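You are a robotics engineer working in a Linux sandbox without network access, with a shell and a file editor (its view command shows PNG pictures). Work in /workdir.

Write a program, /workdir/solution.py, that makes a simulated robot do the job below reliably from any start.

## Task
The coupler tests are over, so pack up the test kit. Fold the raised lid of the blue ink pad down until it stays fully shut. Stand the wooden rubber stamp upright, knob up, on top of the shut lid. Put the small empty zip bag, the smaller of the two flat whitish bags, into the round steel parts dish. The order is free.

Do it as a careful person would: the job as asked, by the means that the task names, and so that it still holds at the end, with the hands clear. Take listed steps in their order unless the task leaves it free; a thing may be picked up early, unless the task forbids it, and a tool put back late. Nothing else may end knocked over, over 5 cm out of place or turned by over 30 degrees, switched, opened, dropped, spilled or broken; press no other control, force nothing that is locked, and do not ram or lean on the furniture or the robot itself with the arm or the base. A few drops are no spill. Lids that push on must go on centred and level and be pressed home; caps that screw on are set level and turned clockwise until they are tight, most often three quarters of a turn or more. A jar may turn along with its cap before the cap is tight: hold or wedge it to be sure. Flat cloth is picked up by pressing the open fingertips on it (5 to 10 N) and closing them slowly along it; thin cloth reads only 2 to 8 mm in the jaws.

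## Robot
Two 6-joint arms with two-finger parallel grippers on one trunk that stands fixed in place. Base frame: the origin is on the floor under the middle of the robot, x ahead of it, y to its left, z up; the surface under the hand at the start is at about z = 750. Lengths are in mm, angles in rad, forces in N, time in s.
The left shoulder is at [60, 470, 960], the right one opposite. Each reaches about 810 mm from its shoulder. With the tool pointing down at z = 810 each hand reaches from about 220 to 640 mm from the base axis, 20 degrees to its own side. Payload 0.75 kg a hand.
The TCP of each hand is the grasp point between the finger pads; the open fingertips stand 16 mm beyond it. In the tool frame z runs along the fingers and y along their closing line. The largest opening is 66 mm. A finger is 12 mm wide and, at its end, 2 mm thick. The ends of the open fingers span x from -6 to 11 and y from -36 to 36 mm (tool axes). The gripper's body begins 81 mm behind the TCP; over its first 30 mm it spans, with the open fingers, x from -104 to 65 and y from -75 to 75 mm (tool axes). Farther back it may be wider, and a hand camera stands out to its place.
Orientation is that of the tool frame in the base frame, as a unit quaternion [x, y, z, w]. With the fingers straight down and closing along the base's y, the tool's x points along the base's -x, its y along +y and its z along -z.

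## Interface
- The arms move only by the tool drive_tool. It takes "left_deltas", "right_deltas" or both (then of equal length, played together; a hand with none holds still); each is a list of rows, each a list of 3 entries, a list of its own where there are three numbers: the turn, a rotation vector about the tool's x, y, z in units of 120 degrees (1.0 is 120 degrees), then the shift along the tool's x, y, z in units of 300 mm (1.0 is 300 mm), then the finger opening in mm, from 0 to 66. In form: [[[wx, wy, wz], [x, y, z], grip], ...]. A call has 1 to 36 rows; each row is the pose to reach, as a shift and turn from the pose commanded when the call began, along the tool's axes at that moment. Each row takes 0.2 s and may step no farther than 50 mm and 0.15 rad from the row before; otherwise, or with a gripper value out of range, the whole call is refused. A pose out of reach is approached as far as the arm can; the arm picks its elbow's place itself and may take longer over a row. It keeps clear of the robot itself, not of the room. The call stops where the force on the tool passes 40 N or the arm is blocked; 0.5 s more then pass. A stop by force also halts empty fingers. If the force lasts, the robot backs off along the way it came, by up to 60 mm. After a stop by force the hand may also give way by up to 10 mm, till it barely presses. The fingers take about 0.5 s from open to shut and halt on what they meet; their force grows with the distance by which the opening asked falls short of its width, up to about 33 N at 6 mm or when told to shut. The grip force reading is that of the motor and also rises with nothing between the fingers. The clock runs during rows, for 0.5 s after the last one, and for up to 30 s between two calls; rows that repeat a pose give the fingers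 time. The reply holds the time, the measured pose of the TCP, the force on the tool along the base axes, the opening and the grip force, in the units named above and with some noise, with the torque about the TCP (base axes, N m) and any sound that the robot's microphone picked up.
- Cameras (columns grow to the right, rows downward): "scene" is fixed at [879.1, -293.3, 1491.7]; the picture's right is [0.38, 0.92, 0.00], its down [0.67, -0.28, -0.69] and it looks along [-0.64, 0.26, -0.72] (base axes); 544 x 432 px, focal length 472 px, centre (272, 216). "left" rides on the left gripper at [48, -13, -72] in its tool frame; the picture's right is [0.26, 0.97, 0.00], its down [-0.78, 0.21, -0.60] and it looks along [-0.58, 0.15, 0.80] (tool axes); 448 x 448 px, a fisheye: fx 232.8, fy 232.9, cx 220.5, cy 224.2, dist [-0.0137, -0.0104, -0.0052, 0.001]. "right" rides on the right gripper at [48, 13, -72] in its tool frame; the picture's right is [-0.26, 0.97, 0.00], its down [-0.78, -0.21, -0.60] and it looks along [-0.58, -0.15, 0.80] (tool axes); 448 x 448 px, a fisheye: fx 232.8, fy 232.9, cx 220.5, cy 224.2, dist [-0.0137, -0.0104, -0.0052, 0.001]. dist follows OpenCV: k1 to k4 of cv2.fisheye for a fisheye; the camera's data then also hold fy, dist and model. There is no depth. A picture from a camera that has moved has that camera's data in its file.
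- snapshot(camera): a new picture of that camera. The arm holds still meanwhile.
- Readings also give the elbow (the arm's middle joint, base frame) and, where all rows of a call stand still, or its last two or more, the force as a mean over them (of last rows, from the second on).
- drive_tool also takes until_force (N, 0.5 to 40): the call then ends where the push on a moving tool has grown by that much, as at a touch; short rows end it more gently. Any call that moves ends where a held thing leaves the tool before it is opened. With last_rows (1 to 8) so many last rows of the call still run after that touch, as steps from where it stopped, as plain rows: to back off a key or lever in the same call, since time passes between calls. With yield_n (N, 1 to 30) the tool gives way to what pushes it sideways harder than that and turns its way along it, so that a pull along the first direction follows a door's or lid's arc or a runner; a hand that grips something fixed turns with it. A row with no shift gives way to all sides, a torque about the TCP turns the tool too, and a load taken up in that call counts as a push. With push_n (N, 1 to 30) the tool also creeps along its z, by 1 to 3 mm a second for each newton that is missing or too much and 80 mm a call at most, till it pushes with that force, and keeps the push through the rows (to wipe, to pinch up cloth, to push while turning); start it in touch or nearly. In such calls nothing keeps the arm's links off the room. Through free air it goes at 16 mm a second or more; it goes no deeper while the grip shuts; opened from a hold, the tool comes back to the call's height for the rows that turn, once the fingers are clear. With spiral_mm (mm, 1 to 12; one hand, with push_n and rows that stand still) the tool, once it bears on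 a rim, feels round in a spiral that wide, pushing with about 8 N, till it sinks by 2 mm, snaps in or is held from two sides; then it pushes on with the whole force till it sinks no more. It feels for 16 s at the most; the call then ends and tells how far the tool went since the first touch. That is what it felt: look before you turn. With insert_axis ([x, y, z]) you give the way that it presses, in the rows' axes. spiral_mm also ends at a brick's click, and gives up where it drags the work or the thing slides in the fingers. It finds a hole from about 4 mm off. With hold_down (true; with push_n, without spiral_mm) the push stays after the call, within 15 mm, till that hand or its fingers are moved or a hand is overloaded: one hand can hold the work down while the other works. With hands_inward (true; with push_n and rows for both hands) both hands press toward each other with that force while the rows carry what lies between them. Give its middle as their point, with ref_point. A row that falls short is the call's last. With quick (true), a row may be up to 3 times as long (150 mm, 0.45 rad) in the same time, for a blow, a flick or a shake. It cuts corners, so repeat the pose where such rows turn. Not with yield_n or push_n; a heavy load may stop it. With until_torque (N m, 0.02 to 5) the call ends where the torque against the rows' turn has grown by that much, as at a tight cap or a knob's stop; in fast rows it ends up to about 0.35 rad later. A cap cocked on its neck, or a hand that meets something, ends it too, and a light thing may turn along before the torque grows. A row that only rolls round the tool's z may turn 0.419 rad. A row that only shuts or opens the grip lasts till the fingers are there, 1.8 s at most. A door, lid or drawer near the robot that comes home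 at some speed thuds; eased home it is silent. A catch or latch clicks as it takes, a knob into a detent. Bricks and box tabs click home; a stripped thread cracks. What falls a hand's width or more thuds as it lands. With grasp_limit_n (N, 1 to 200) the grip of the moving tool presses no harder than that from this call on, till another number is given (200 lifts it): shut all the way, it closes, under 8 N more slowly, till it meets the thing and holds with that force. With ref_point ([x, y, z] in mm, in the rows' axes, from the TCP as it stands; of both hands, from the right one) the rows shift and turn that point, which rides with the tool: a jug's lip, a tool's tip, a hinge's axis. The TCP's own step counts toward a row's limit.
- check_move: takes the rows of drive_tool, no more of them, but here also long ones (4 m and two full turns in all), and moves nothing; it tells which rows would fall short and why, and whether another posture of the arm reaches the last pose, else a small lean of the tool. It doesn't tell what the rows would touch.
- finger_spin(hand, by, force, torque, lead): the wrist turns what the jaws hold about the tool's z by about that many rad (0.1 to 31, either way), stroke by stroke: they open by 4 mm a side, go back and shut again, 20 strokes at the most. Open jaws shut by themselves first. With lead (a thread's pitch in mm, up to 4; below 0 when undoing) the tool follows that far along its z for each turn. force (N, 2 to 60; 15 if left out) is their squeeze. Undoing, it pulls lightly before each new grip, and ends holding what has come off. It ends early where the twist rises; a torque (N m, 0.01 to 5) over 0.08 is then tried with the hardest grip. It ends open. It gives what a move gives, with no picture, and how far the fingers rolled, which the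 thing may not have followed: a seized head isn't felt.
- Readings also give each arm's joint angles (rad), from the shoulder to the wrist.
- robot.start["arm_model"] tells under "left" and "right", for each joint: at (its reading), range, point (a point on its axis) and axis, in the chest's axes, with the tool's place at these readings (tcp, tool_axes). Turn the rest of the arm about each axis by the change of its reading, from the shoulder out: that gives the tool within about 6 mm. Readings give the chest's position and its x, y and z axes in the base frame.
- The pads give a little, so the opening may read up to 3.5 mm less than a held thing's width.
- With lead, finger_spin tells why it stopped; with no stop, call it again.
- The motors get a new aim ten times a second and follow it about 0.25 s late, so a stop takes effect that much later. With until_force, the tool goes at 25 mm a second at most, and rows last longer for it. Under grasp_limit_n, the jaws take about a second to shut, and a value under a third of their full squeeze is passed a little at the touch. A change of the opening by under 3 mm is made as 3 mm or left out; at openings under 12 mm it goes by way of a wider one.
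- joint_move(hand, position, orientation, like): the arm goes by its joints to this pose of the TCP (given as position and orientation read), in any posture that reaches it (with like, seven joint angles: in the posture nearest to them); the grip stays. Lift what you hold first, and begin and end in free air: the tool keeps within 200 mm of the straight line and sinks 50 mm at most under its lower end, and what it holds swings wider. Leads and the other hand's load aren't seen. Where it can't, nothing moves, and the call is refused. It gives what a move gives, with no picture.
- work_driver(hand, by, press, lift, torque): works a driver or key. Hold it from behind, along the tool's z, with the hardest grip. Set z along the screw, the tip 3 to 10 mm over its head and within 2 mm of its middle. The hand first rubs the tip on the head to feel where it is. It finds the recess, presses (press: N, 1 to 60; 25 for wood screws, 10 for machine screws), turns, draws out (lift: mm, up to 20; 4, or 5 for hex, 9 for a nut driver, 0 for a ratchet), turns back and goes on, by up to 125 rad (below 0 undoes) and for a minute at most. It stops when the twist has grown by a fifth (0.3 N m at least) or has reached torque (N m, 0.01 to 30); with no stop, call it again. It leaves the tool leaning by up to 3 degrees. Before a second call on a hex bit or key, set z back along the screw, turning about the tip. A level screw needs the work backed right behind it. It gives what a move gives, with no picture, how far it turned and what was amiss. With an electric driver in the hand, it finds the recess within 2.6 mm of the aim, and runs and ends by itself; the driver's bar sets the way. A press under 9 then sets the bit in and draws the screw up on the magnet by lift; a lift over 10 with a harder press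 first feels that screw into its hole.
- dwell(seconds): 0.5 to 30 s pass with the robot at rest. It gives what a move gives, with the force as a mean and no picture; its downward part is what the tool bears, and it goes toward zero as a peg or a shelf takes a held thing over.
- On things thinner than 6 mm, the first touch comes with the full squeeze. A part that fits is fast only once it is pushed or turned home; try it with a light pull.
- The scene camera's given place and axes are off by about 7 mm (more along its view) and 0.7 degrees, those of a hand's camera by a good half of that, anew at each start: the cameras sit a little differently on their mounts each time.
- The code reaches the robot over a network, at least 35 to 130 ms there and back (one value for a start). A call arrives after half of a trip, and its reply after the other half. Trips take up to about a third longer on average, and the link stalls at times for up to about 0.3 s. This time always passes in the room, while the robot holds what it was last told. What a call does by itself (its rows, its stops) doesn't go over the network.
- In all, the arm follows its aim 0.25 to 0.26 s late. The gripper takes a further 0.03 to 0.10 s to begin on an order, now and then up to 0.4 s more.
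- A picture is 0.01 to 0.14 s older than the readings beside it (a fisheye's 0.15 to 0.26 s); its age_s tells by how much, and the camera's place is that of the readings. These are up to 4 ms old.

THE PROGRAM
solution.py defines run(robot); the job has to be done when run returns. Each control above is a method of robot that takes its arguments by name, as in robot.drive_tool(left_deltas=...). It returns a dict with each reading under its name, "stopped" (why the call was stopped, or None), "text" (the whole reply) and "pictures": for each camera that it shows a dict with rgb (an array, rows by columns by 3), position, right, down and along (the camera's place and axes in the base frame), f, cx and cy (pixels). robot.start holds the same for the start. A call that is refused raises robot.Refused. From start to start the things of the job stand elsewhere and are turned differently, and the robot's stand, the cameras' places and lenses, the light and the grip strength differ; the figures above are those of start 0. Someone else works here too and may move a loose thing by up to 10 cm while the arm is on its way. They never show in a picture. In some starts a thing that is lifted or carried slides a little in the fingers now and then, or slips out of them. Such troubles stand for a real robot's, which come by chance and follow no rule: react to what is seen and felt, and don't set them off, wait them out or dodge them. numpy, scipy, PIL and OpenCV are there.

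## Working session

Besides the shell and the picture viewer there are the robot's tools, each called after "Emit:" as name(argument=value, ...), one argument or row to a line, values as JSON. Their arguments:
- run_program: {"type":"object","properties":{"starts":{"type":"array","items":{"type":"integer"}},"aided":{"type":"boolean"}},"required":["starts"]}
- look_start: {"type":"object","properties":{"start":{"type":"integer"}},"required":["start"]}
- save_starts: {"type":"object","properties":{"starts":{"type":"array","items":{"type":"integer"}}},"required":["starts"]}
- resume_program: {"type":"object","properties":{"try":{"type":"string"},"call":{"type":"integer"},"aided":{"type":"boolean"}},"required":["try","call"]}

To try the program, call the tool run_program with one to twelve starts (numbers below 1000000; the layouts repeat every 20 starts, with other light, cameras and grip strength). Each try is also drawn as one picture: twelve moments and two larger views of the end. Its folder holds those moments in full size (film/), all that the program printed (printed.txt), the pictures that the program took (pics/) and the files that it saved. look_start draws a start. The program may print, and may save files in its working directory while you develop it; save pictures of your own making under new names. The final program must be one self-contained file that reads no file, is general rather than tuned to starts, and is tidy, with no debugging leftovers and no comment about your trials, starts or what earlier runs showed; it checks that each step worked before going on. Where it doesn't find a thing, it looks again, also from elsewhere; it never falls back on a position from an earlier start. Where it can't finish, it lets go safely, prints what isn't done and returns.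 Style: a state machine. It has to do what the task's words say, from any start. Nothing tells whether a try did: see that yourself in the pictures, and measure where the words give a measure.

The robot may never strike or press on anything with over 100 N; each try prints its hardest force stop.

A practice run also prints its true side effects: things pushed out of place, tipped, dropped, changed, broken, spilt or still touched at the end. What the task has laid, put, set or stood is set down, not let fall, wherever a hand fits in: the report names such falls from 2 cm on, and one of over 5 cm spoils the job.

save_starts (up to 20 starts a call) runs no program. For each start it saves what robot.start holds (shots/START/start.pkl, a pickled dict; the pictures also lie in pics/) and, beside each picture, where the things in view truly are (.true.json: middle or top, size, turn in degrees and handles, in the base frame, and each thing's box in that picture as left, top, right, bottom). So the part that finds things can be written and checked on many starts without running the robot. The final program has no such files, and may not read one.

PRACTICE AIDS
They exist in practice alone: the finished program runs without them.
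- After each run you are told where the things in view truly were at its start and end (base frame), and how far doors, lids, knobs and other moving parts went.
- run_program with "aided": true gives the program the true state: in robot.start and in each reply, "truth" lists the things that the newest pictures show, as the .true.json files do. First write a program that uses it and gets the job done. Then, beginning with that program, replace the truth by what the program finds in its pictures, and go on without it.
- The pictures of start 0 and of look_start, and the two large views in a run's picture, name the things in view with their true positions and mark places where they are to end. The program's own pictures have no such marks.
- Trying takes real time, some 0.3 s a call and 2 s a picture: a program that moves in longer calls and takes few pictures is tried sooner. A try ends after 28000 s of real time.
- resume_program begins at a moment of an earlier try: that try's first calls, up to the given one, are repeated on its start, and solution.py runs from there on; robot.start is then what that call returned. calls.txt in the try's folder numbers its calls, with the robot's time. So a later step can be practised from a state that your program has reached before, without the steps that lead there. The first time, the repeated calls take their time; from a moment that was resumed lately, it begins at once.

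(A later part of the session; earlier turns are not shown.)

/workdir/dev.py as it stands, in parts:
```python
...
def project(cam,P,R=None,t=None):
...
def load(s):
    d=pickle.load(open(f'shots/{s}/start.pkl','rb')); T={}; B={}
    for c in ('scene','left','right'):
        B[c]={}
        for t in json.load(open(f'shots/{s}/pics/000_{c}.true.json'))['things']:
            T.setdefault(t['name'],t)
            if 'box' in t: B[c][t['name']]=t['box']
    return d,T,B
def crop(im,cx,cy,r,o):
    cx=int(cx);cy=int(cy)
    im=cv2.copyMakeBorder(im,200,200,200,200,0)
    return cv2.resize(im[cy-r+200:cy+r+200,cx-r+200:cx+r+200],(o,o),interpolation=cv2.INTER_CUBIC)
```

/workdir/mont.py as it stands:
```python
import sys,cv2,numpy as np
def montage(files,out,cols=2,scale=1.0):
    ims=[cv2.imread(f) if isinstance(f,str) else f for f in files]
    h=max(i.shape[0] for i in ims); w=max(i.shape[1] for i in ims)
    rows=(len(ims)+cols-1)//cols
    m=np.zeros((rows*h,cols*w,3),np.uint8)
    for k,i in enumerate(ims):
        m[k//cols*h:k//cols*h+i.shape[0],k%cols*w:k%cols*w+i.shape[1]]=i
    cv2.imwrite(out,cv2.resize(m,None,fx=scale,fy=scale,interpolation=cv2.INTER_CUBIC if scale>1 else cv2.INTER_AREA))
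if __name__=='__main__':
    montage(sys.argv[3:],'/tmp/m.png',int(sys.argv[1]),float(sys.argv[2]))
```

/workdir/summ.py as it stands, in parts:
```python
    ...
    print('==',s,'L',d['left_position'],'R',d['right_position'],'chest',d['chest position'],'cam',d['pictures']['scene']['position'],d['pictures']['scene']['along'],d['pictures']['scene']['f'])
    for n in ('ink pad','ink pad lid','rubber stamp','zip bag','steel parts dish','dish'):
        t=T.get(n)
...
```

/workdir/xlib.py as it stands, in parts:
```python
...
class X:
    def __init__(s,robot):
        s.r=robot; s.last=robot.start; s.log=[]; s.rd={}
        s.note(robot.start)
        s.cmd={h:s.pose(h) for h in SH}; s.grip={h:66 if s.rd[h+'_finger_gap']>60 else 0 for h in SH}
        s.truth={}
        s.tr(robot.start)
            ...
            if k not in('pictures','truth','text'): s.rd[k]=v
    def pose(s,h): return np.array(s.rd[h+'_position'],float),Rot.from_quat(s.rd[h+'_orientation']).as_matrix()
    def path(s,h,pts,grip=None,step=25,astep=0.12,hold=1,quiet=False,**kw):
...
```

View /tmp/m.png

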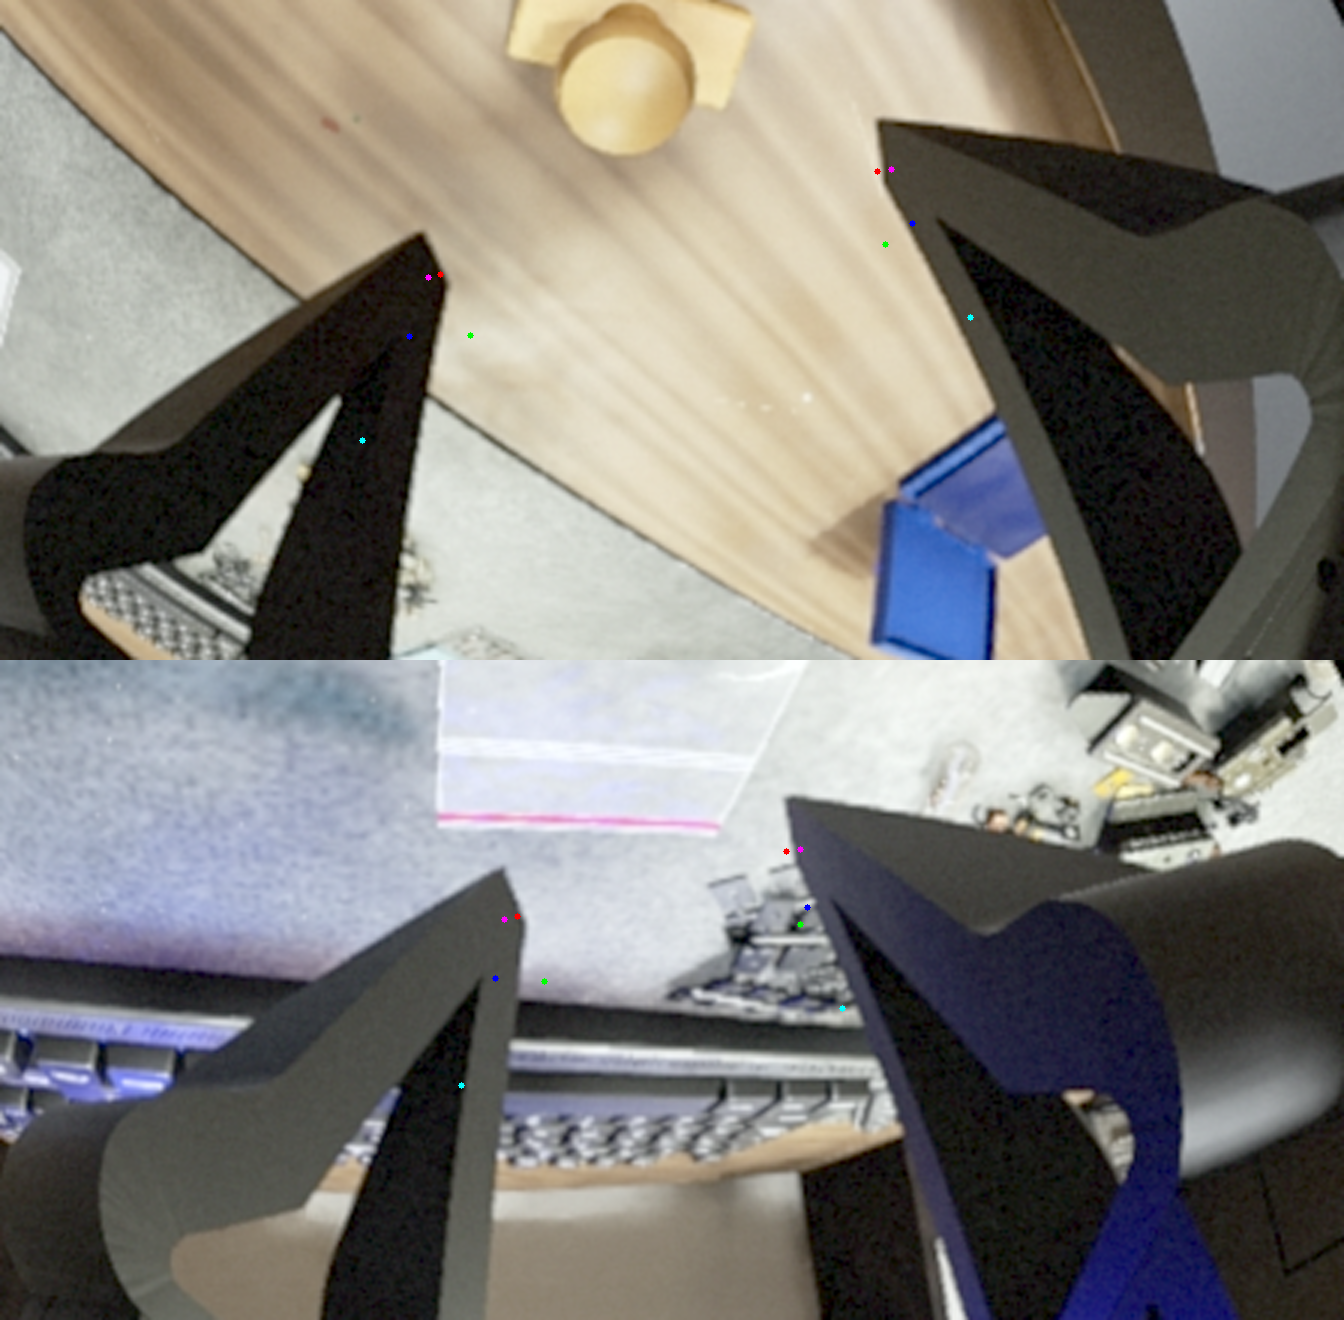

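```bash
cd /workdir; cat > t3.py <<'E'
from dev import *
from mont import montage
np.set_printoptions(suppress=True,precision=1,linewidth=170)
ims=[]
for h in ('left','right'):
    acc=0; tips=[]
    for s in range(60):
        d,T,B=load(s); c=d['pictures'][h]
        g=cv2.GaussianBlur(c['rgb'].max(2).astype(np.float32),(0,0),0.7)
        m=g<70; acc=acc+m/60
        row=[]
        for (x0,x1,y0,y1) in (((120,185,140,215),(270,330,175,240)) if h=='left' else ((115,175,165,230),(260,325,128,200))):
            sub=m[y0:y1,x0:x1].astype(np.uint8); n,l,st,_=cv2.connectedComponentsWithStats(sub)
            k=1+np.argmax(st[1:,4]); ys,xs=np.nonzero(l==k)
            sg=1 if x0<200 else -1
            i=np.argmin(ys-0.5*sg*xs); row+=[xs[i]+x0,ys[i]+y0]
        tips.append(row)
    tips=np.array(tips); print(h,np.median(tips,0),np.percentile(tips,[10,25,75,90],axis=0)); print(tips[:12].T)
    ims.append(cv2.cvtColor((255-acc*255).astype(np.uint8),cv2.COLOR_GRAY2BGR))
montage(ims,'/tmp/m.png',2,1.3)
E
python3 t3.py
```

```text
left [146.  161.  294.5 196.5] [[137.9 153.8 286.8 190.9]
 [141.  156.8 291.  193. ]
 [150.  166.  300.  202. ]
 [154.1 168.1 304.  204. ]]
[[151 149 139 144 139 139 143 148 147 141 145 142]
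 [163 164 163 168 154 169 172 165 152 166 169 165]
 [304 292 299 300 294 291 291 300 296 292 297 291]
 [202 198 201 204 192 205 208 202 190 202 206 201]]
right [147.  195.5 295.  161. ] [[134.  182.4 285.9 151. ]
 [141.  189.  290.  156. ]
 [155.2 199.  301.  164. ]
 [174.  203.1 304.1 167.2]]
[[141 142 139 141 134 174 143 158 138 145 147 146]
 [188 199 198 194 165 187 189 202 191 202 186 199]
 [293 301 294 289 293 299 307 294 289 300 300 282]
 [150 161 160 156 164 151 151 163 152 166 150 166]]
```

View /tmp/m.png

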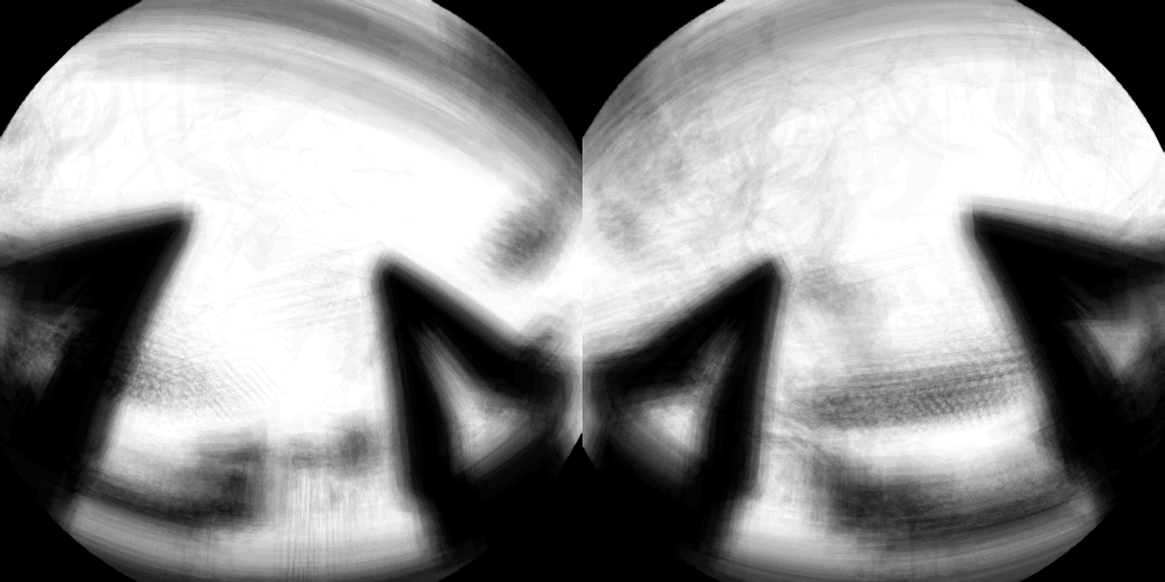

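```bash
cd /workdir; cat > t4.py <<'E'
from dev import *
np.set_printoptions(suppress=True,precision=1,linewidth=170)
cam=dict(f=232.8,fy=232.9,cx=220.5,cy=224.2,dist=[-0.0137,-0.0104,-0.0052,0.001],model='fisheye')
R=Rot.from_matrix(np.array([[-0.256,0.967,0],np.cross([-0.578,-0.153,0.802],[-0.256,0.967,0]),[-0.578,-0.153,0.802]]).T).as_matrix()
t=np.array([48.4,13.,-72.1])
def px(u,v,o): return np.array([u/3-.5+1/6,(v-o)/3+110-.5+1/6])
obs={'A':[(33,1,879,120,0),(33,-1,422,233,0),(20,1,787,798,660),(20,-1,502,869,660)],
'B':[(33,1,886,183,0),(33,-1,447,285,0),(20,-1,524,923,660)],
'K':[(33,1,1147,238,0),(33,-1,178,445,0),(20,1,985,937,660),(20,-1,275,1078,660)],
'H':[(33,1,936,216,0),(20,1,833,898,660),(20,-1,482,975,660)],
'H2':[(33,1,1170,380,0),(33,-1,203,552,0),(20,1,1005,1092,660),(20,-1,303,1203,660)]}
def res(x):
    out=[]
    for i,(n,o) in enumerate(obs.items()):
        for g,sg,u,v,of in o:
            P=np.array([x[3+2*i],sg*g,x[4+2*i]])
            out+=list(project(cam,P,R,t+x[:3])-px(u,v,of))
    P=np.array([[x[3],-33,x[4]],[x[3],33,x[4]]])
    out+=list((project(cam,P,R,t)-[[147,195.0],[294.5,160]]).ravel()*0.5)
    return out
s=least_squares(res,[0,0,0,8,16,0,16,20,-20,3,0,10,-30]); print(s.x[:3],s.x[3:].reshape(-1,2),np.array(s.fun))
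tc=t+s.x[:3]
def back(u,y):
    r=least_squares(lambda q:project(cam,[q[0],y,q[1]],R,tc)-u,[0,0]); return r.x
for g,sg,u,v,of in [(33,1,1085,655,0),(33,-1,392,655,0),(20,1,965,1320,660),(20,-1,487,1320,660),(33,1,1270,200,0),(33,1,1340,290,0),(20,1,1060,900,660),(20,1,1180,1100,660),(20,-1,100,1180,660)]: print(back(px(u,v,of),g*sg))
E
python3 t4.py
```

```text
[-6.3 -2.8  4. ] [[  8.5  17.2]
 [ -0.3  16.6]
 [ 21.8 -39.7]
 [  3.7  -2. ]
 [ 15.3 -44.4]] [  5.8  -1.    2.2  -0.9   4.9  -1.    3.   -1.    6.2  -1.5   1.6  -0.6   2.8  -0.3   3.   -0.6  -4.8   0.9 -10.9   0.8   2.1   1.5   4.7  -1.    2.1  -0.9   4.6  -0.7
   3.1  -0.4  -4.4   0.5  -8.4   0.6   2.8   0.7  -0.8   0.3  -1.7   0.3]
[-16.3 -45.7]
[-12.1 -36.8]
[ -5.9 -47.2]
[ -9.5 -39.1]
[ 28.6 -48.3]
[ 27.5 -53.6]
[ 30.4 -50.8]
[ 29.2 -58.6]
[ 28.9 -54.2]
```

```bash
cd /workdir; python3 - <<'E'
import re
s=open('t4.py').read()
s=s[:s.index('def res')]+'''
def res(x):
    out=[]
    for i,(n,o) in enumerate(obs.items()):
        for g,sg,u,v,of in o:
            P=np.array([x[3+3*i],sg*(g+x[4+3*i]),x[5+3*i]])
            out+=list(project(cam,P,R,t+x[:3])-px(u,v,of))
    P=np.array([[x[3],-33-x[4],x[5]],[x[3],33+x[4],x[5]]])
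    out+=list((project(cam,P,R,t)-[[147,195.0],[294.5,160]]).ravel()*0.5)
    return out+[(x[5]-16)*0.5]
s=least_squares(res,[0,0,0,8,0,16,0,0,16,20,0,-20,3,0,0,10,0,-30]); print(s.x[:3],s.x[3:].reshape(-1,3),np.array(s.fun))
'''
exec(s)
E
```

```text
[-5.5 -0.9  2. ] [[  8.7   0.   16.7]
 [  0.3  -0.7  15. ]
 [ 17.5   6.6 -34.5]
 [  2.6   1.5  -0.6]
 [ 10.2   5.7 -41.2]] [ 0.6 -0.   0.1 -0.2  0.   0.1  0.2 -0.1  0.2 -0.3 -0.3 -0.1  0.6  0.3 -0.5  0.2  0.2 -0.2 -0.2 -1.5 -0.2  2.   0.6 -0.2 -0.4 -0.3  0.5  0.4 -0.7  0.8 -0.3  0.3  0.
 -1.5 -0.1  0.9 -1.1  0.4 -1.5  0.3  0.3]
```

```bash
cd /workdir; mkdir -p src; cat > src/a_geo.py <<'E'
import cv2
import numpy as np
from scipy import ndimage
from scipy.optimize import least_squares
from scipy.spatial.transform import Rotation

UP = np.array([0.0, 0.0, 1.0])
DESK = 750.0
MAT = 753.0


def unit(v):
    return v / np.linalg.norm(v, axis=-1, keepdims=True)


def turn(vector):
    return Rotation.from_rotvec(vector).as_matrix()


def turn_of(matrix):
    return Rotation.from_matrix(matrix).as_rotvec()


def heading(angle):
    return np.array([np.cos(angle), np.sin(angle), 0.0])


def wrap(angle):
    return (angle + np.pi) % (2 * np.pi) - np.pi


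def box(xs, ys, zs):
    return np.array([[x, y, z] for x in xs for y in ys for z in zs], float)


def lathe(profile, sides=24):
    angles = np.arange(sides) * 2 * np.pi / sides
    return np.array([[r * np.cos(a), r * np.sin(a), z] for r, z in profile for a in angles])


def sample(image, pixels):
    """Bilinear values of an image at an array of pixel places."""
    return ndimage.map_coordinates(image, [pixels[..., 1], pixels[..., 0]], order=1, mode="nearest")
E
cat > pcore.py <<'E'
exec(open('/workdir/src/a_geo.py').read())
class View:
    def __init__(self, picture, tcp=None, shift=0.0):
        self.rgb = picture["rgb"].astype(np.float32)
        self.axes = Rotation.from_matrix(np.array([picture[k] for k in ("right", "down", "along")]).T).as_matrix()
        self.eye = np.array(picture["position"], float) + shift
        self.focal = np.array([picture["f"], picture.get("fy", picture["f"])])
        self.centre = np.array([picture["cx"], picture["cy"]])
        self.dist = picture["dist"] if picture.get("model") == "fisheye" else None
        self.pivot = self.eye if tcp is None else np.array(tcp,float)
        soft = cv2.GaussianBlur(self.rgb, (0, 0), 0.7)
        warm = soft[..., :2].mean(2)
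        self.yellow = (warm - soft[..., 2]) / np.sqrt(np.maximum(warm,soft[...,2]) + 10)
        self.light = np.log(soft.max(2) + 15)
        self.usable = np.zeros(warm.shape,np.float32); self.usable[2:-2,2:-2]=1
        if self.dist is not None:
            yy,xx=np.indices(warm.shape); self.usable[np.hypot(xx-self.centre[0],yy-self.centre[1])>250]=0
    def pixels(self, points):
        p = (points - self.eye) @ self.axes
        if self.dist is None:
            return self.centre + self.focal * p[..., :2] / np.maximum(p[..., 2:], 1.0)
        r = np.hypot(p[..., 0], p[..., 1]) + 1e-9
        a = np.arctan2(r, p[..., 2]); s=a*a; k=self.dist
        bent = a * (1 + s * (k[0] + s * (k[1] + s * (k[2] + s * k[3]))))
        return self.centre + self.focal * p[..., :2] * (bent / r)[..., None]

def outline(parts, view, spacing=3.0):
    """indices i, j and weight w of samples along the silhouette of a union of convex parts"""
    points = np.vstack(parts)
    z = unit(points.mean(0) - view.eye); x = unit(np.cross(view.axes[:, 1], z))
    q = (points - view.eye) @ np.array([x, np.cross(z, x), z]).T
    flat = (view.focal[0] * q[:, :2] / q[:, 2:]).astype(np.float32)
    first = np.cumsum([0] + [len(p) for p in parts])
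    hulls = [a + cv2.convexHull(flat[a:b], returnPoints=False).ravel() for a, b in zip(first, first[1:])]
    I=[];J=[];W=[]
    px=view.pixels(points)
    for hull in hulls:
        nxt = np.roll(hull, -1)
        length = np.linalg.norm(px[nxt] - px[hull], axis=1); ends = np.cumsum(length)
        at = np.arange(spacing / 2, ends[-1], spacing); k = np.searchsorted(ends, at)
        w = 1 - (ends[k] - at) / length[k]; i, j = hull[k], nxt[k]
        s = q[i] + w[:, None] * (q[j] - q[i]); s = view.focal[0] * s[:, :2] / s[:, 2:]
        keep = np.ones(len(s), bool)
        for other in hulls:
            if other is not hull:
                a = flat[other]; e = unit(np.roll(a, -1, 0) - a + 1e-6)
                d = e[:, 0] * (s[:, None, 1] - a[:, 1]) - e[:, 1] * (s[:, None, 0] - a[:, 0])
                keep &= d.min(1) < -0.3
        I.append(i[keep]);J.append(j[keep]);W.append(w[keep])
    return np.concatenate(I),np.concatenate(J),np.concatenate(W)[:,None]

def normals(view,a,b,w):
    p=a+w*(b-a); u=view.pixels(p); t=unit(view.pixels(p+0.2*unit(b-a))-u)
    return u,np.stack([t[...,1],-t[...,0]],-1)

def edges(view,image,u,n,reach,scale):
    s=np.arange(-reach-1,reach+1.01,0.5)
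    pts=u[:,None]+s[None,:,None]*n[:,None]
    f=sample(image,pts); g=(f[:,:-4]-f[:,4:])/2; s=s[2:-2]
    k=np.argmax(g*np.exp(-0.5*(s/reach)**2),1); r=np.arange(len(k))
    for _ in range(2):
        k=np.clip(k,1,len(s)-2); k=k+np.argmax(np.stack([g[r,k-1],g[r,k],g[r,k+1]]),0)-1
    k=np.clip(k,1,len(s)-2)
    a,b,c=g[r,k-1],g[r,k],g[r,k+1]
    off=s[k]+0.5*np.clip(0.5*(a-c)/np.minimum(a-2*b+c,-1e-6),-1,1)
    ok=(sample(view.usable,u)>0.99)&(sample(view.usable,u+off[:,None]*n)>0.99)
    return off,np.clip(b/scale,0,1)*ok,ok
E
cat > t5.py <<'E'
from pcore import *
from dev import load,crop
from mont import montage
import pickle
np.set_printoptions(suppress=True,precision=1,linewidth=170)
def pad_parts(g,th):
    base=box((-g[0],g[0]),(-g[1],g[2]),(0,g[3]))
    ink=box((-51,51),(-31,31),(0,14))
    lid=box((-g[4],g[4]),(-g[5],-g[6]),(g[7],8))@turn([-th,0,0]).T+[0,36,9]
    return [base,ink,lid]
def stamp_parts(g):
    return [box((-g[0],g[0]),(-g[1],g[1]),(g[2],g[3])),lathe([(g[4],g[3]),(g[5],33)]),lathe([(g[5],33),(g[6],46)]),lathe([(g[6],46),(g[7],56),(g[8],64),(g[9],72),(g[10],75),(0.1,76)])]
def dish_parts(g): return [lathe([(g[0],g[1]),(g[2],g[3])],40)]
G0={'ink pad':[55,35,35,9,55,71,1,0.],'rubber stamp':[30,14,4,20,8,6,7,13,15,12,8.],'steel parts dish':[75,42,58,12.]}
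def parts(n,g,T): return pad_parts(g,np.radians(T['ink pad lid']['now'])) if n=='ink pad' else stamp_parts(g) if n=='rubber stamp' else dish_parts(g)
def place(ps,t,v,x):
    R=turn([0,0,np.radians(t['yaw'])]); E=turn(x[:3]); c=np.array([*t['centre'][:2],750.])
    return [(p@R.T+c-v.pivot)@E.T+v.pivot+x[3:] for p in ps]
SC={'ink pad':(-1,1.0),'rubber stamp':(1,0.5),'steel parts dish':(-1,0.6)}
def coarse(v,n,T,G):
    sg,sc=SC[n]; f=cv2.GaussianBlur(v.yellow*sg,(0,0),1.0); gy,gx=np.gradient(f)
    ps=place(parts(n,G[n],T),T[n],v,np.zeros(6)); i,j,w=outline(ps,v); V=np.vstack(ps); u,nn=normals(v,V[i],V[j],w)
    d=np.stack(np.meshgrid(np.arange(-36,37,1.5),np.arange(-36,37,1.5)),-1).reshape(-1,2)
    P=u[None]+d[:,None]; s=np.clip(-(sample(gx,P)*nn[:,0]+sample(gy,P)*nn[:,1])/sc,-.3,1).mean(1)
    k=s.argmax(); return d[k],s[k],sample(v.usable,u).mean()
def mk(v,T,G,names,x,reach):
    obs=[]
    for n in names:
        ps=place(parts(n,G[n],T),T[n],v,x); i,j,w=outline(ps,v); V=np.vstack(ps); u,nn=normals(v,V[i],V[j],w)
        off,wt,ok=edges(v,v.yellow*SC[n][0],u,nn,reach,SC[n][1]); obs.append((n,i,j,w,u+off[:,None]*nn,nn,wt))
    return obs
def resid(v,T,G,obs,x,sig):
    out=[]
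    for n,i,j,w,q,nn,wt in obs:
        V=np.vstack(place(parts(n,G[n],T),T[n],v,x)); out.append(((v.pixels(V[i]+w*(V[j]-V[i]))-q)*nn).sum(1)*wt)
    return np.r_[np.concatenate(out),x/sig*1.5]
def fitview(v,T,G,sig,names):
    cs={}
    for n in names:
        if n not in T: continue
        c=np.array(T[n]['centre']); u=v.pixels(c)
        if sample(v.usable,u[None])[0]<1 or (v.dist is not None and u[1]>200): continue
        d,s,vis=coarse(v,n,T,G)
        if s>0.4 and vis>0.7: cs[n]=u+d
    if not cs: return None
    def r0(x): return np.r_[np.concatenate([v.pixels(place([np.array([[0,0,T[n]['centre'][2]-750]])],T[n],v,x)[0][0])-u for n,u in cs.items()]),x/sig]
    x=least_squares(r0,np.zeros(6),x_scale=sig).x
    for reach in (8,5,3,2):
        obs=mk(v,T,G,cs,x,reach); x=least_squares(lambda x:resid(v,T,G,obs,x,sig),x,loss='cauchy',f_scale=reach/3,x_scale=sig).x
    return x,obs
def draw(v,T,G,obs,x,n,o=260):
    ps=place(parts(n,G[n],T),T[n],v,x); i,j,w=outline(ps,v,2); V=np.vstack(ps); u,nn=normals(v,V[i],V[j],w)
    c=((u.max(0)+u.min(0))/2).round(); r=int((u.max(0)-u.min(0)).max()/2+6); im=crop(v.rgb[...,::-1].astype(np.uint8),*c,min(r,190),o); r=min(r,190)
    for p in (u-c+r+.5)*o/(2*r): cv2.circle(im,tuple(int(a) for a in p),1,(0,255,0),-1)
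    return im
if __name__=='__main__':
    G={n:np.array(g,float) for n,g in G0.items()}
    data=[]
    for s in range(0,60,2):
        d,T,B=load(s); data.append((View(d['pictures']['scene']),T,np.array([.012]*3+[7]*3)))
    for e in pickle.load(open('runs/003_start0/log.pkl','rb')):
        if e['kind']=='pic' and e['cam']!='scene': data.append((View(e['pic'],e['rd'][e['cam']+'_position']),load(0)[1],np.array([.05]*3+[8]*3)))
    for it in range(4):
        fits=[(v,T,sig,fitview(v,T,G,sig,G)) for v,T,sig in data]; fits=[(v,T,sig,*f) for v,T,sig,f in fits if f]
        # Schur step on the shape
        g=np.concatenate(list(G.values())); sp=np.cumsum([len(a) for a in G.values()])[:-1]; g0=np.concatenate(list(G0.values()))
        un=lambda g:dict(zip(G,np.split(g,sp)))
        H=np.eye(len(g))/4; b=(g0-g)/4
        for v,T,sig,x,obs in fits:
            r=resid(v,T,G,obs,x,sig); W=1/np.sqrt(1+(r/0.7)**2); W[-6:]=1
            Jg=np.array([(resid(v,T,un(g+np.eye(len(g))[k]*.01),obs,x,sig)-r)/.01 for k in range(len(g))]).T*W[:,None]
            Jx=np.array([(resid(v,T,G,obs,x+np.eye(6)[k]*sig*.01,sig)-r)/.01 for k in range(6)]).T*W[:,None]
            Jg=Jg-Jx@np.linalg.lstsq(Jx,Jg,rcond=None)[0]; H+=Jg.T@Jg; b-=Jg.T@(r*W)
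        G=un(g+np.linalg.solve(H,b)); print(G)
    pickle.dump(G,open('G.pkl','wb'))
    ims=[]
    for v,T,sig,x,obs in fits:
        print('hand ' if v.dist is not None else 'scene',np.degrees(x[:3]),x[3:],v.pivot,[o[0][:3] for o in obs]) if v.dist is not None or len(ims)<12 else 0
        if v.dist is not None and v.pivot[2]<910 or len(ims)<9:
            ims+=[draw(v,T,G,obs,x,o[0]) for o in obs]
    montage(ims[:18],'/tmp/m.png',6)
E
time python3 t5.py
```

```text
{'ink pad': array([54.7, 35.4, 33.6,  8.8, 54.4, 70.6,  1.1, -0.1]), 'rubber stamp': array([30.2, 14.3,  4.6, 19.9,  8. ,  5.4,  6.8, 12.5, 14.7, 12.6,  8.6]), 'steel parts dish': array([75.3, 41.4, 61. , 18.2])}
{'ink pad': array([54.6, 35.4, 33.2,  9.2, 54.2, 70.5,  1.2,  0. ]), 'rubber stamp': array([30.3, 14.4,  4.9, 19.6,  8. ,  5.4,  6.7, 12.4, 14.6, 12.8,  8.4]), 'steel parts dish': array([75.5, 41. , 63.5, 22.9])}
{'ink pad': array([54.6, 35.5, 33.1,  9. , 54.1, 70.4,  1. ,  0.1]), 'rubber stamp': array([30.4, 14.5,  5.1, 19.4,  8. ,  5.6,  6.7, 12.4, 14.5, 12.8,  8.8]), 'steel parts dish': array([75.6, 40.8, 64.2, 24.7])}
{'ink pad': array([54.6, 35.5, 32.8,  9. , 54.2, 70.4,  1. ,  0.2]), 'rubber stamp': array([30.5, 14.6,  5.1, 19.2,  8. ,  5.5,  6.7, 12.4, 14.5, 12.8,  8.8]), 'steel parts dish': array([75.6, 40.6, 64. , 25.2])}
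scene [ 0.1 -0.2  0.2] [ 5.3 -0.4  1.8] [ 879.1 -293.3 1491.7] ['ink', 'rub', 'ste']
scene [0.8 0.3 0.3] [ 2.4 -1.5  0.8] [ 531.1 -692.3 1301.2] ['ink', 'rub', 'ste']
scene [-0.4  1.4  0.4] [19.4 -1.3  0.1] [1020.6 -440.9 1787.4] ['ink', 'rub', 'ste']
scene [-1.  -0.5  0.3] [-11.2  -1.5   2.4] [ 452.   482.1 1483.6] ['ink', 'rub', 'ste']
scene [ 0.4  1.3 -0.2] [34.9 -4.6 -0.5] [-196.3  410.5 1481.8] ['ink', 'rub', 'ste']
scene [-0.5  1.3 -0.2] [25.9  8.2  0.9] [ 865.1 -836.5 1721. ] ['ink', 'rub', 'ste']
scene [-0.8  0.   0.1] [-12.   -0.5   0.7] [ 928.8 -169.2 1441.6] ['ink', 'rub', 'ste']
scene [ 0.4 -0.2 -0.2] [ 0.2 -6.5 -0.2] [ -27.7  336.9 1519.4] ['ink', 'rub', 'ste']
scene [-1.2 -0.3  0.7] [ 1.  20.5 -3.1] [ 712.  -429.7 1570.7] ['ink', 'rub', 'ste']
scene [-0.1 -0.1 -0.6] [-1.7 -9.1 12.6] [ 925.3 -441.2 1395.2] ['ink', 'rub', 'ste']
scene [-0.1 -0.1 -0.2] [ -1.8 -10.1   5.7] [ 867.6 -513.5 1343.7] ['ink', 'rub', 'ste']
scene [-0.4  0.1 -0.3] [10.2  2.4 -0.4] [ -85.   440.1 1446.2] ['ink', 'rub', 'ste']
scene [ 0.  -0.2 -0. ] [-6.4 12.  -0.7] [ 875.9 -714.1 1732.7] ['ink', 'rub', 'ste']
scene [-0.1  1.3 -0.2] [ 0.9  1.1 -6.6] [ 965.3 -362.7 1426. ] ['ink', 'rub', 'ste']
scene [-0.  -0.   0.6] [-2.6 -0.9  3.5] [ 750.4  553.4 1372.8] ['ink', 'rub', 'ste']
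scene [ 0.6 -0.6  0.2] [0.7 1.  3.4] [ 641.8 -557.2 1576.7] ['ink', 'rub']
scene [-0.5 -0.1  0.7] [-3.   2.  -1.5] [ 688.4  388.3 1436.7] ['ink', 'rub', 'ste']
scene [-0.6  0.5  0.3] [ 15.1 -16.   -1.1] [-123.   473.7 1312.1] ['ink', 'rub', 'ste']
scene [-0.   0.1  0.6] [ 1.2  9.4 15.5] [ 714.7  340.8 1495.3] ['ink', 'rub', 'ste']
scene [ 0.7 -0.3 -0.3] [-9.9  7.3  3.6] [ 961.7 -314.7 1419.8] ['ink', 'rub', 'ste']
scene [-1.  -0.8  0.1] [-12.4  -4.3   0.7] [ 959.4   84.2 1449. ] ['ink', 'rub', 'ste']
scene [-0.9  0.6 -0.2] [9.1 2.3 1. ] [ 811.7 -159.8 1534.9] ['ink', 'rub', 'ste']
scene [ 0.8  0.5 -0.2] [4.  3.2 0.8] [ 720.9  598.  1754.5] ['ink', 'rub', 'ste']
scene [-0.3 -0.9 -0.3] [-11.9   7.9  -6.1] [ 636.9  255.8 1602.5] ['ink', 'rub', 'ste']
scene [-1.  -0.8  0. ] [ 0.4  0.2 32.7] [ 704.5 -515.9 1636.4] ['ink', 'rub', 'ste']
scene [-0.4  1.3 -0.2] [19.1 -3.7 -1.9] [ 930.9 -309.2 1478.9] ['ink', 'rub', 'ste']
scene [ 0.3 -0.2  0.3] [-1.6  0.9 13. ] [ 979.7  -18.1 1370.2] ['ink', 'rub', 'ste']
scene [ 0.1 -0.1  0.8] [ 4.9 -2.9 -4.6] [ 850.8   53.3 1483.4] ['ink', 'rub', 'ste']
scene [-0.2  0.6  0.5] [11.9  3.   3.6] [ 739.3 -497.9 1515.2] ['ink', 'rub', 'ste']
scene [ 0.  -0.7 -0.1] [ 1.5 -5.6 13.1] [ 816.1  520.7 1805.3] ['ink', 'rub', 'ste']
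hand  [-0.6 -3.   2.3] [ 0.6 -4.3  5.2] [ 349.2  230.5 1059.3] ['ink', 'rub']
hand  [-1.2  1.1 -3.3] [ 0.8 -1.5 -0.1] [ 283.1  -60.9 1052.4] ['ink', 'rub', 'ste']
hand  [-1.1  1.5 -3.1] [-3.4 -5.1  1.3] [ 350.6 -348.1  996.6] ['rub', 'ste']
hand  [-2.  -3.4  2.2] [-1.5 -3.6  5.3] [282.2 192.5 995.3] ['ink']
hand  [-1.8 -3.7  2. ] [-2.8 -4.9  5.1] [281.7 191.4 925.5] ['ink']
hand  [-1.9 -4.   1.9] [-3.2 -4.5  4.7] [281.8 190.7 876.6] ['ink']
hand  [-2.8 -3.   1.8] [ 0.8 -6.6  4.6] [282.3 191.6 873.9] ['ink']
hand  [-1.2 -3.5  2. ] [-6.  -6.6  4.5] [282.1 192.1 873.4] ['ink']
hand  [-2.5 -2.9  1.9] [-4.5 -3.   7.9] [280.8 192.4 895.9] ['ink']
hand  [ 1.5 -3.3  2.7] [ 0.3 -7.3  0.1] [297.5 399.2 995.6] ['ink']
hand  [-1.4  0.5 -2.4] [ 1.6 -9.1  6. ] [ 276.7  -88.3 1003.3] ['rub']
hand  [-0.3 -0.6 -2.4] [ -2.4 -11.7   1.6] [279.6 -84.1 929.3] ['rub']
hand  [-0.8 -0.6 -2.5] [-1.1 -9.6 -1.3] [280.5 -82.3 877.9] ['rub']
hand  [-1.   0.5 -2.6] [-2.2 -3.  -1.7] [279.  -83.2 875.6] ['rub']
hand  [-1.2  1.7 -2.7] [ 0.8 -6.6 -6.7] [277.7 -84.8 862.4] ['rub']
hand  [-8.6 -1.9 -0. ] [-10.9  15.3  -2.9] [ 267.3 -259.   947. ] ['ste']
hand  [-5.2 -1.9 -0.2] [-8.7  0.7 -1.7] [ 268.3 -258.4  875.4] ['ste']
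real	0m34.408s
user	0m33.754s
sys	0m0.507s
```

View /tmp/m.png

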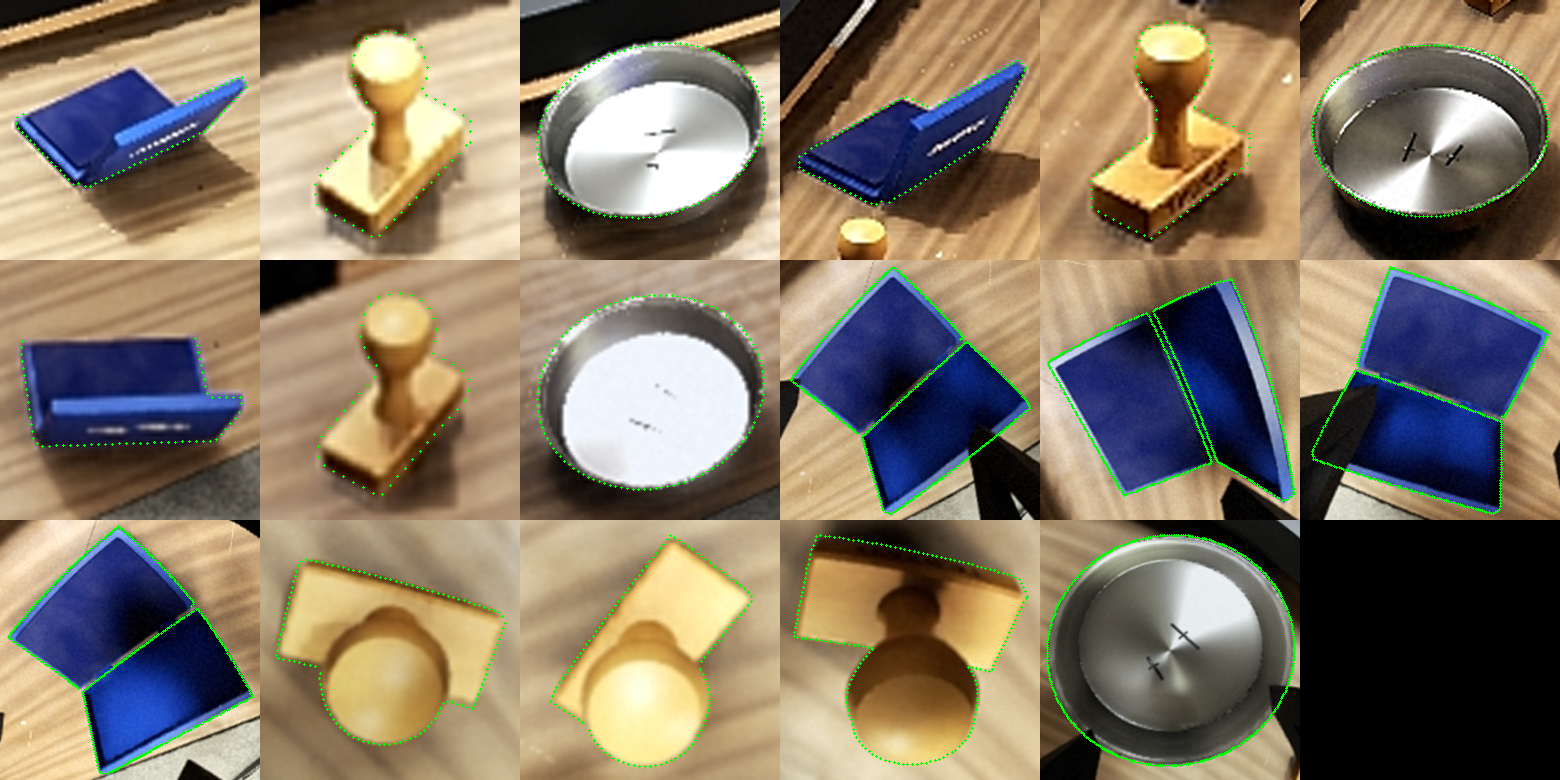

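```bash
cd /workdir; cat > t6.py <<'E'
from pcore import *
from dev import load
import pickle
np.set_printoptions(suppress=True,precision=2,linewidth=170)
def segs(g,gap):
    out=[]
    for sg in(-1,1):
        A=np.array([g[0],gap/2+g[1],16]);B=np.array([g[2],gap/2+g[3],16]);D=np.array([g[4],gap/2+4,-14]);E=np.array([g[0]+5.3,gap/2+g[5],-14])
        ch=np.array([E,A,B,D])*[1,sg,1]
        if sg<0: ch=ch[::-1]
        n=[12,5,12]
        for k in range(3):
            for w in (np.arange(n[k])+1)/(n[k]+1): out.append((ch[k],ch[k+1],w))
    return [np.array(a) for a in zip(*out)]
def pts(v,Rt,p,g,gap,x):
    a,b,w=segs(g,gap); return normals(v,(b-x)@Rt.T+p,(a-x)@Rt.T+p,1-w[:,None])
data=[]
for s in range(60):
    d,T,B=load(s)
    for h in('left','right'): data.append((View(d['pictures'][h]),Rotation.from_quat(d[h+'_orientation']).as_matrix(),np.array(d[h+'_position']),d[h+'_finger_gap']))
g=np.array([8.7,0,0.3,-0.3,-8,22.])
for it in range(4):
    H=np.eye(6)*1e-2;b=np.zeros(6); X=[];S=[]
    for v,Rt,p,gap in data:
        f=-np.sqrt(v.rgb.max(2)+5); fs=cv2.GaussianBlur(f,(0,0),2); gy,gx=np.gradient(fs)
        u,n=pts(v,Rt,p,g,gap,np.zeros(3))
        d=np.stack(np.meshgrid(np.arange(-24,25,2),np.arange(-24,25,2)),-1).reshape(-1,2)
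        x=np.zeros(3); half=len(u)//2; tg=[]
        for sl in (slice(0,half),slice(half,None)):
            P=u[sl][None]+d[:,None]; s=np.clip(-(sample(gx,P)*n[sl,0]+sample(gy,P)*n[sl,1])/1.0,-.3,1).mean(1); tg.append(u[sl].mean(0)+d[s.argmax()])
        x=least_squares(lambda x:np.r_[(pts(v,Rt,p,g,gap,x)[0].reshape(2,-1,2).mean(1)-tg).ravel(),x/3],x).x
        for reach in(5,3,2):
            u,n=pts(v,Rt,p,g,gap,x); off,wt,ok=edges(v,cv2.GaussianBlur(f,(0,0),.7),u,n,reach,1.5); q=u+off[:,None]*n
            res=lambda x,g=g:np.r_[((pts(v,Rt,p,g,gap,x)[0]-q)*n).sum(1)*wt,x/2.5*0.7]
            x=least_squares(res,x,loss='cauchy',f_scale=1).x
        sc=(wt*np.exp(-off**2/2)).mean(); S.append(sc); X.append(x)
        if sc>0.6:
            r=res(x); W=1/np.sqrt(1+(r/.7)**2); W[-3:]=1
            Jg=np.array([(res(x,g+e*.01)-r)/.01 for e in np.eye(6)]).T*W[:,None]; Jx=np.array([(res(x+e*.01)-r)/.01 for e in np.eye(3)]).T*W[:,None]
            Jg-=Jx@np.linalg.lstsq(Jx,Jg,rcond=None)[0]; H+=Jg.T@Jg; b-=Jg.T@(r*W)
    g=g+np.linalg.solve(H,b); X=np.array(X); S=np.array(S); print(g,'mean',X[S>.6].mean(0),'sd',X[S>.6].std(0),np.percentile(S,[0,5,10,25,50]))
print(X[:4])
E
time python3 t6.py
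```

```text
[ 8.7  0.   0.3 -0.3 -8.  22. ] mean [nan nan nan] sd [nan nan nan] [0.38 0.4  0.41 0.44 0.46]
[ 8.7  0.   0.3 -0.3 -8.  22. ] mean [nan nan nan] sd [nan nan nan] [0.38 0.4  0.41 0.44 0.46]
[ 8.7  0.   0.3 -0.3 -8.  22. ] mean [nan nan nan] sd [nan nan nan] [0.38 0.4  0.41 0.44 0.46]
[ 8.7  0.   0.3 -0.3 -8.  22. ] mean [nan nan nan] sd [nan nan nan] [0.38 0.4  0.41 0.44 0.46]
[[ 0.25 -3.67  3.27]
 [-4.33 -0.53 -0.79]
 [ 4.35 -1.24 -4.46]
 [-0.26 -1.74  0.27]]/workdir/t6.py:41: RuntimeWarning: Mean of empty slice.
  g=g+np.linalg.solve(H,b); X=np.array(X); S=np.array(S); print(g,'mean',X[S>.6].mean(0),'sd',X[S>.6].std(0),np.percentile(S,[0,5,10,25,50]))
numpy/_core/_methods.py:136: RuntimeWarning: invalid value encountered in divide
  ret = um.true_divide(
numpy/_core/_methods.py:222: RuntimeWarning: Degrees of freedom <= 0 for slice
  ret = _var(a, axis=axis, dtype=dtype, out=out, ddof=ddof,
numpy/_core/_methods.py:180: RuntimeWarning: invalid value encountered in divide
  arrmean = um.true_divide(arrmean, div, out=arrmean,
numpy/_core/_methods.py:211: RuntimeWarning: invalid value encountered in divide
  ret = um.true_divide(

real	0m25.382s
user	0m24.139s
sys	0m1.054s
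```

```bash
cd /workdir; python3 - <<'E'
s=open('t4.py').read()
exec(s[:s.index('obs=')])
tc=t+[-5.5,-0.9,2]
for g,sg,u,v,of in [(33,1,1120,152,0),(33,1,1270,192,0),(33,-1,300,303,0),(33,-1,110,445,0),(20,1,1150,872,660),(20,-1,250,1020,660),(20,-1,180,1085,660)]:
    r=least_squares(lambda q:project(cam,[8.7+(16.7-q[1])*0.172,sg*(g+q[0]),q[1]],R,tc)-px(u,v,of),[10,-10]); print(r.x,r.fun)
print()
for g,sg,u,v,of in [(33,1,1085,655,0),(33,1,990,405,0),(33,-1,392,655,0),(33,-1,425,395,0),(20,1,965,1320,660),(20,-1,487,1320,660)]:
    r=least_squares(lambda q:project(cam,[q[0],sg*(g+(16.7-q[1])*0.12),q[1]],R,tc)-px(u,v,of),[0,-10]); print(r.x,r.fun)
E
```

```text
[ 17.3 -14.9] [0. 0.]
[ 24.  -30.9] [0. 0.]
[11.7 -1.5] [ 0. -0.]
[ 23.1 -31.2] [0. 0.]
[ 23.  -30.4] [0. 0.]
[ 21.8 -18. ] [-0.  0.]
[ 23.  -30.5] [-0.  0.]

[-29.  -42.6] [-0. -0.]
[-16.9 -13.2] [0. 0.]
[-21.1 -33.1] [0. 0.]
[-7.4 -0.5] [ 0. -0.]
[-28.7 -38.9] [0. 0.]
[-22.2 -33.6] [-0.  0.]
```

```bash
cd /workdir; sed -i 's/D=np.array(\[g\[4\],gap\/2+4,-14\]);E=np.array(\[g\[0\]+5.3,gap\/2+g\[5\],-14\])/D=np.array([g[4],gap\/2+g[6],-14]);E=np.array([g[7],gap\/2+g[5],-14])/; s/g=np.array(\[8.7,0,0.3,-0.3,-8,22.\])/g=np.array([8.7,0,0.3,-0.3,-15,18.,3,14])/; s/np.eye(6)\*1e-2;b=np.zeros(6)/np.eye(8)*1e-1;b=np.zeros(8)/; s/for e in np.eye(6)/for e in np.eye(8)/; s/sc>0.6/sc>0.5/; s/S>.6/S>.5/g; s/range(4)/range(5)/' t6.py; time python3 t6.py
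```

```text
[  9.29   0.03  -0.5   -0.16 -11.97  15.73   2.95  14.7 ] mean [-0.6  -0.01  0.91] sd [3.49 2.83 4.29] [0.57 0.64 0.66 0.7  0.74]
[  9.42  -0.04  -0.63  -0.15 -11.17  15.34   2.67  14.8 ] mean [-0.06 -0.02  0.32] sd [3.49 2.82 4.36] [0.71 0.8  0.85 0.88 0.92]
[  9.45  -0.06  -0.64  -0.15 -11.03  15.24   2.61  14.81] mean [-0.01 -0.02  0.32] sd [3.48 2.82 4.36] [0.71 0.81 0.85 0.89 0.92]
[  9.46  -0.06  -0.65  -0.15 -11.    15.21   2.6   14.81] mean [-0.   -0.02  0.33] sd [3.48 2.82 4.36] [0.71 0.81 0.86 0.89 0.92]
[  9.46  -0.06  -0.65  -0.15 -10.99  15.2    2.59  14.81] mean [ 0.   -0.02  0.33] sd [3.48 2.82 4.36] [0.71 0.81 0.86 0.89 0.92]
[[-0.43 -3.18  3.58]
 [-4.91 -0.92  0.14]
 [ 3.49 -1.24 -3.9 ]
 [-2.27 -2.1   5.55]]
real	0m24.119s
user	0m23.569s
sys	0m0.608s
```

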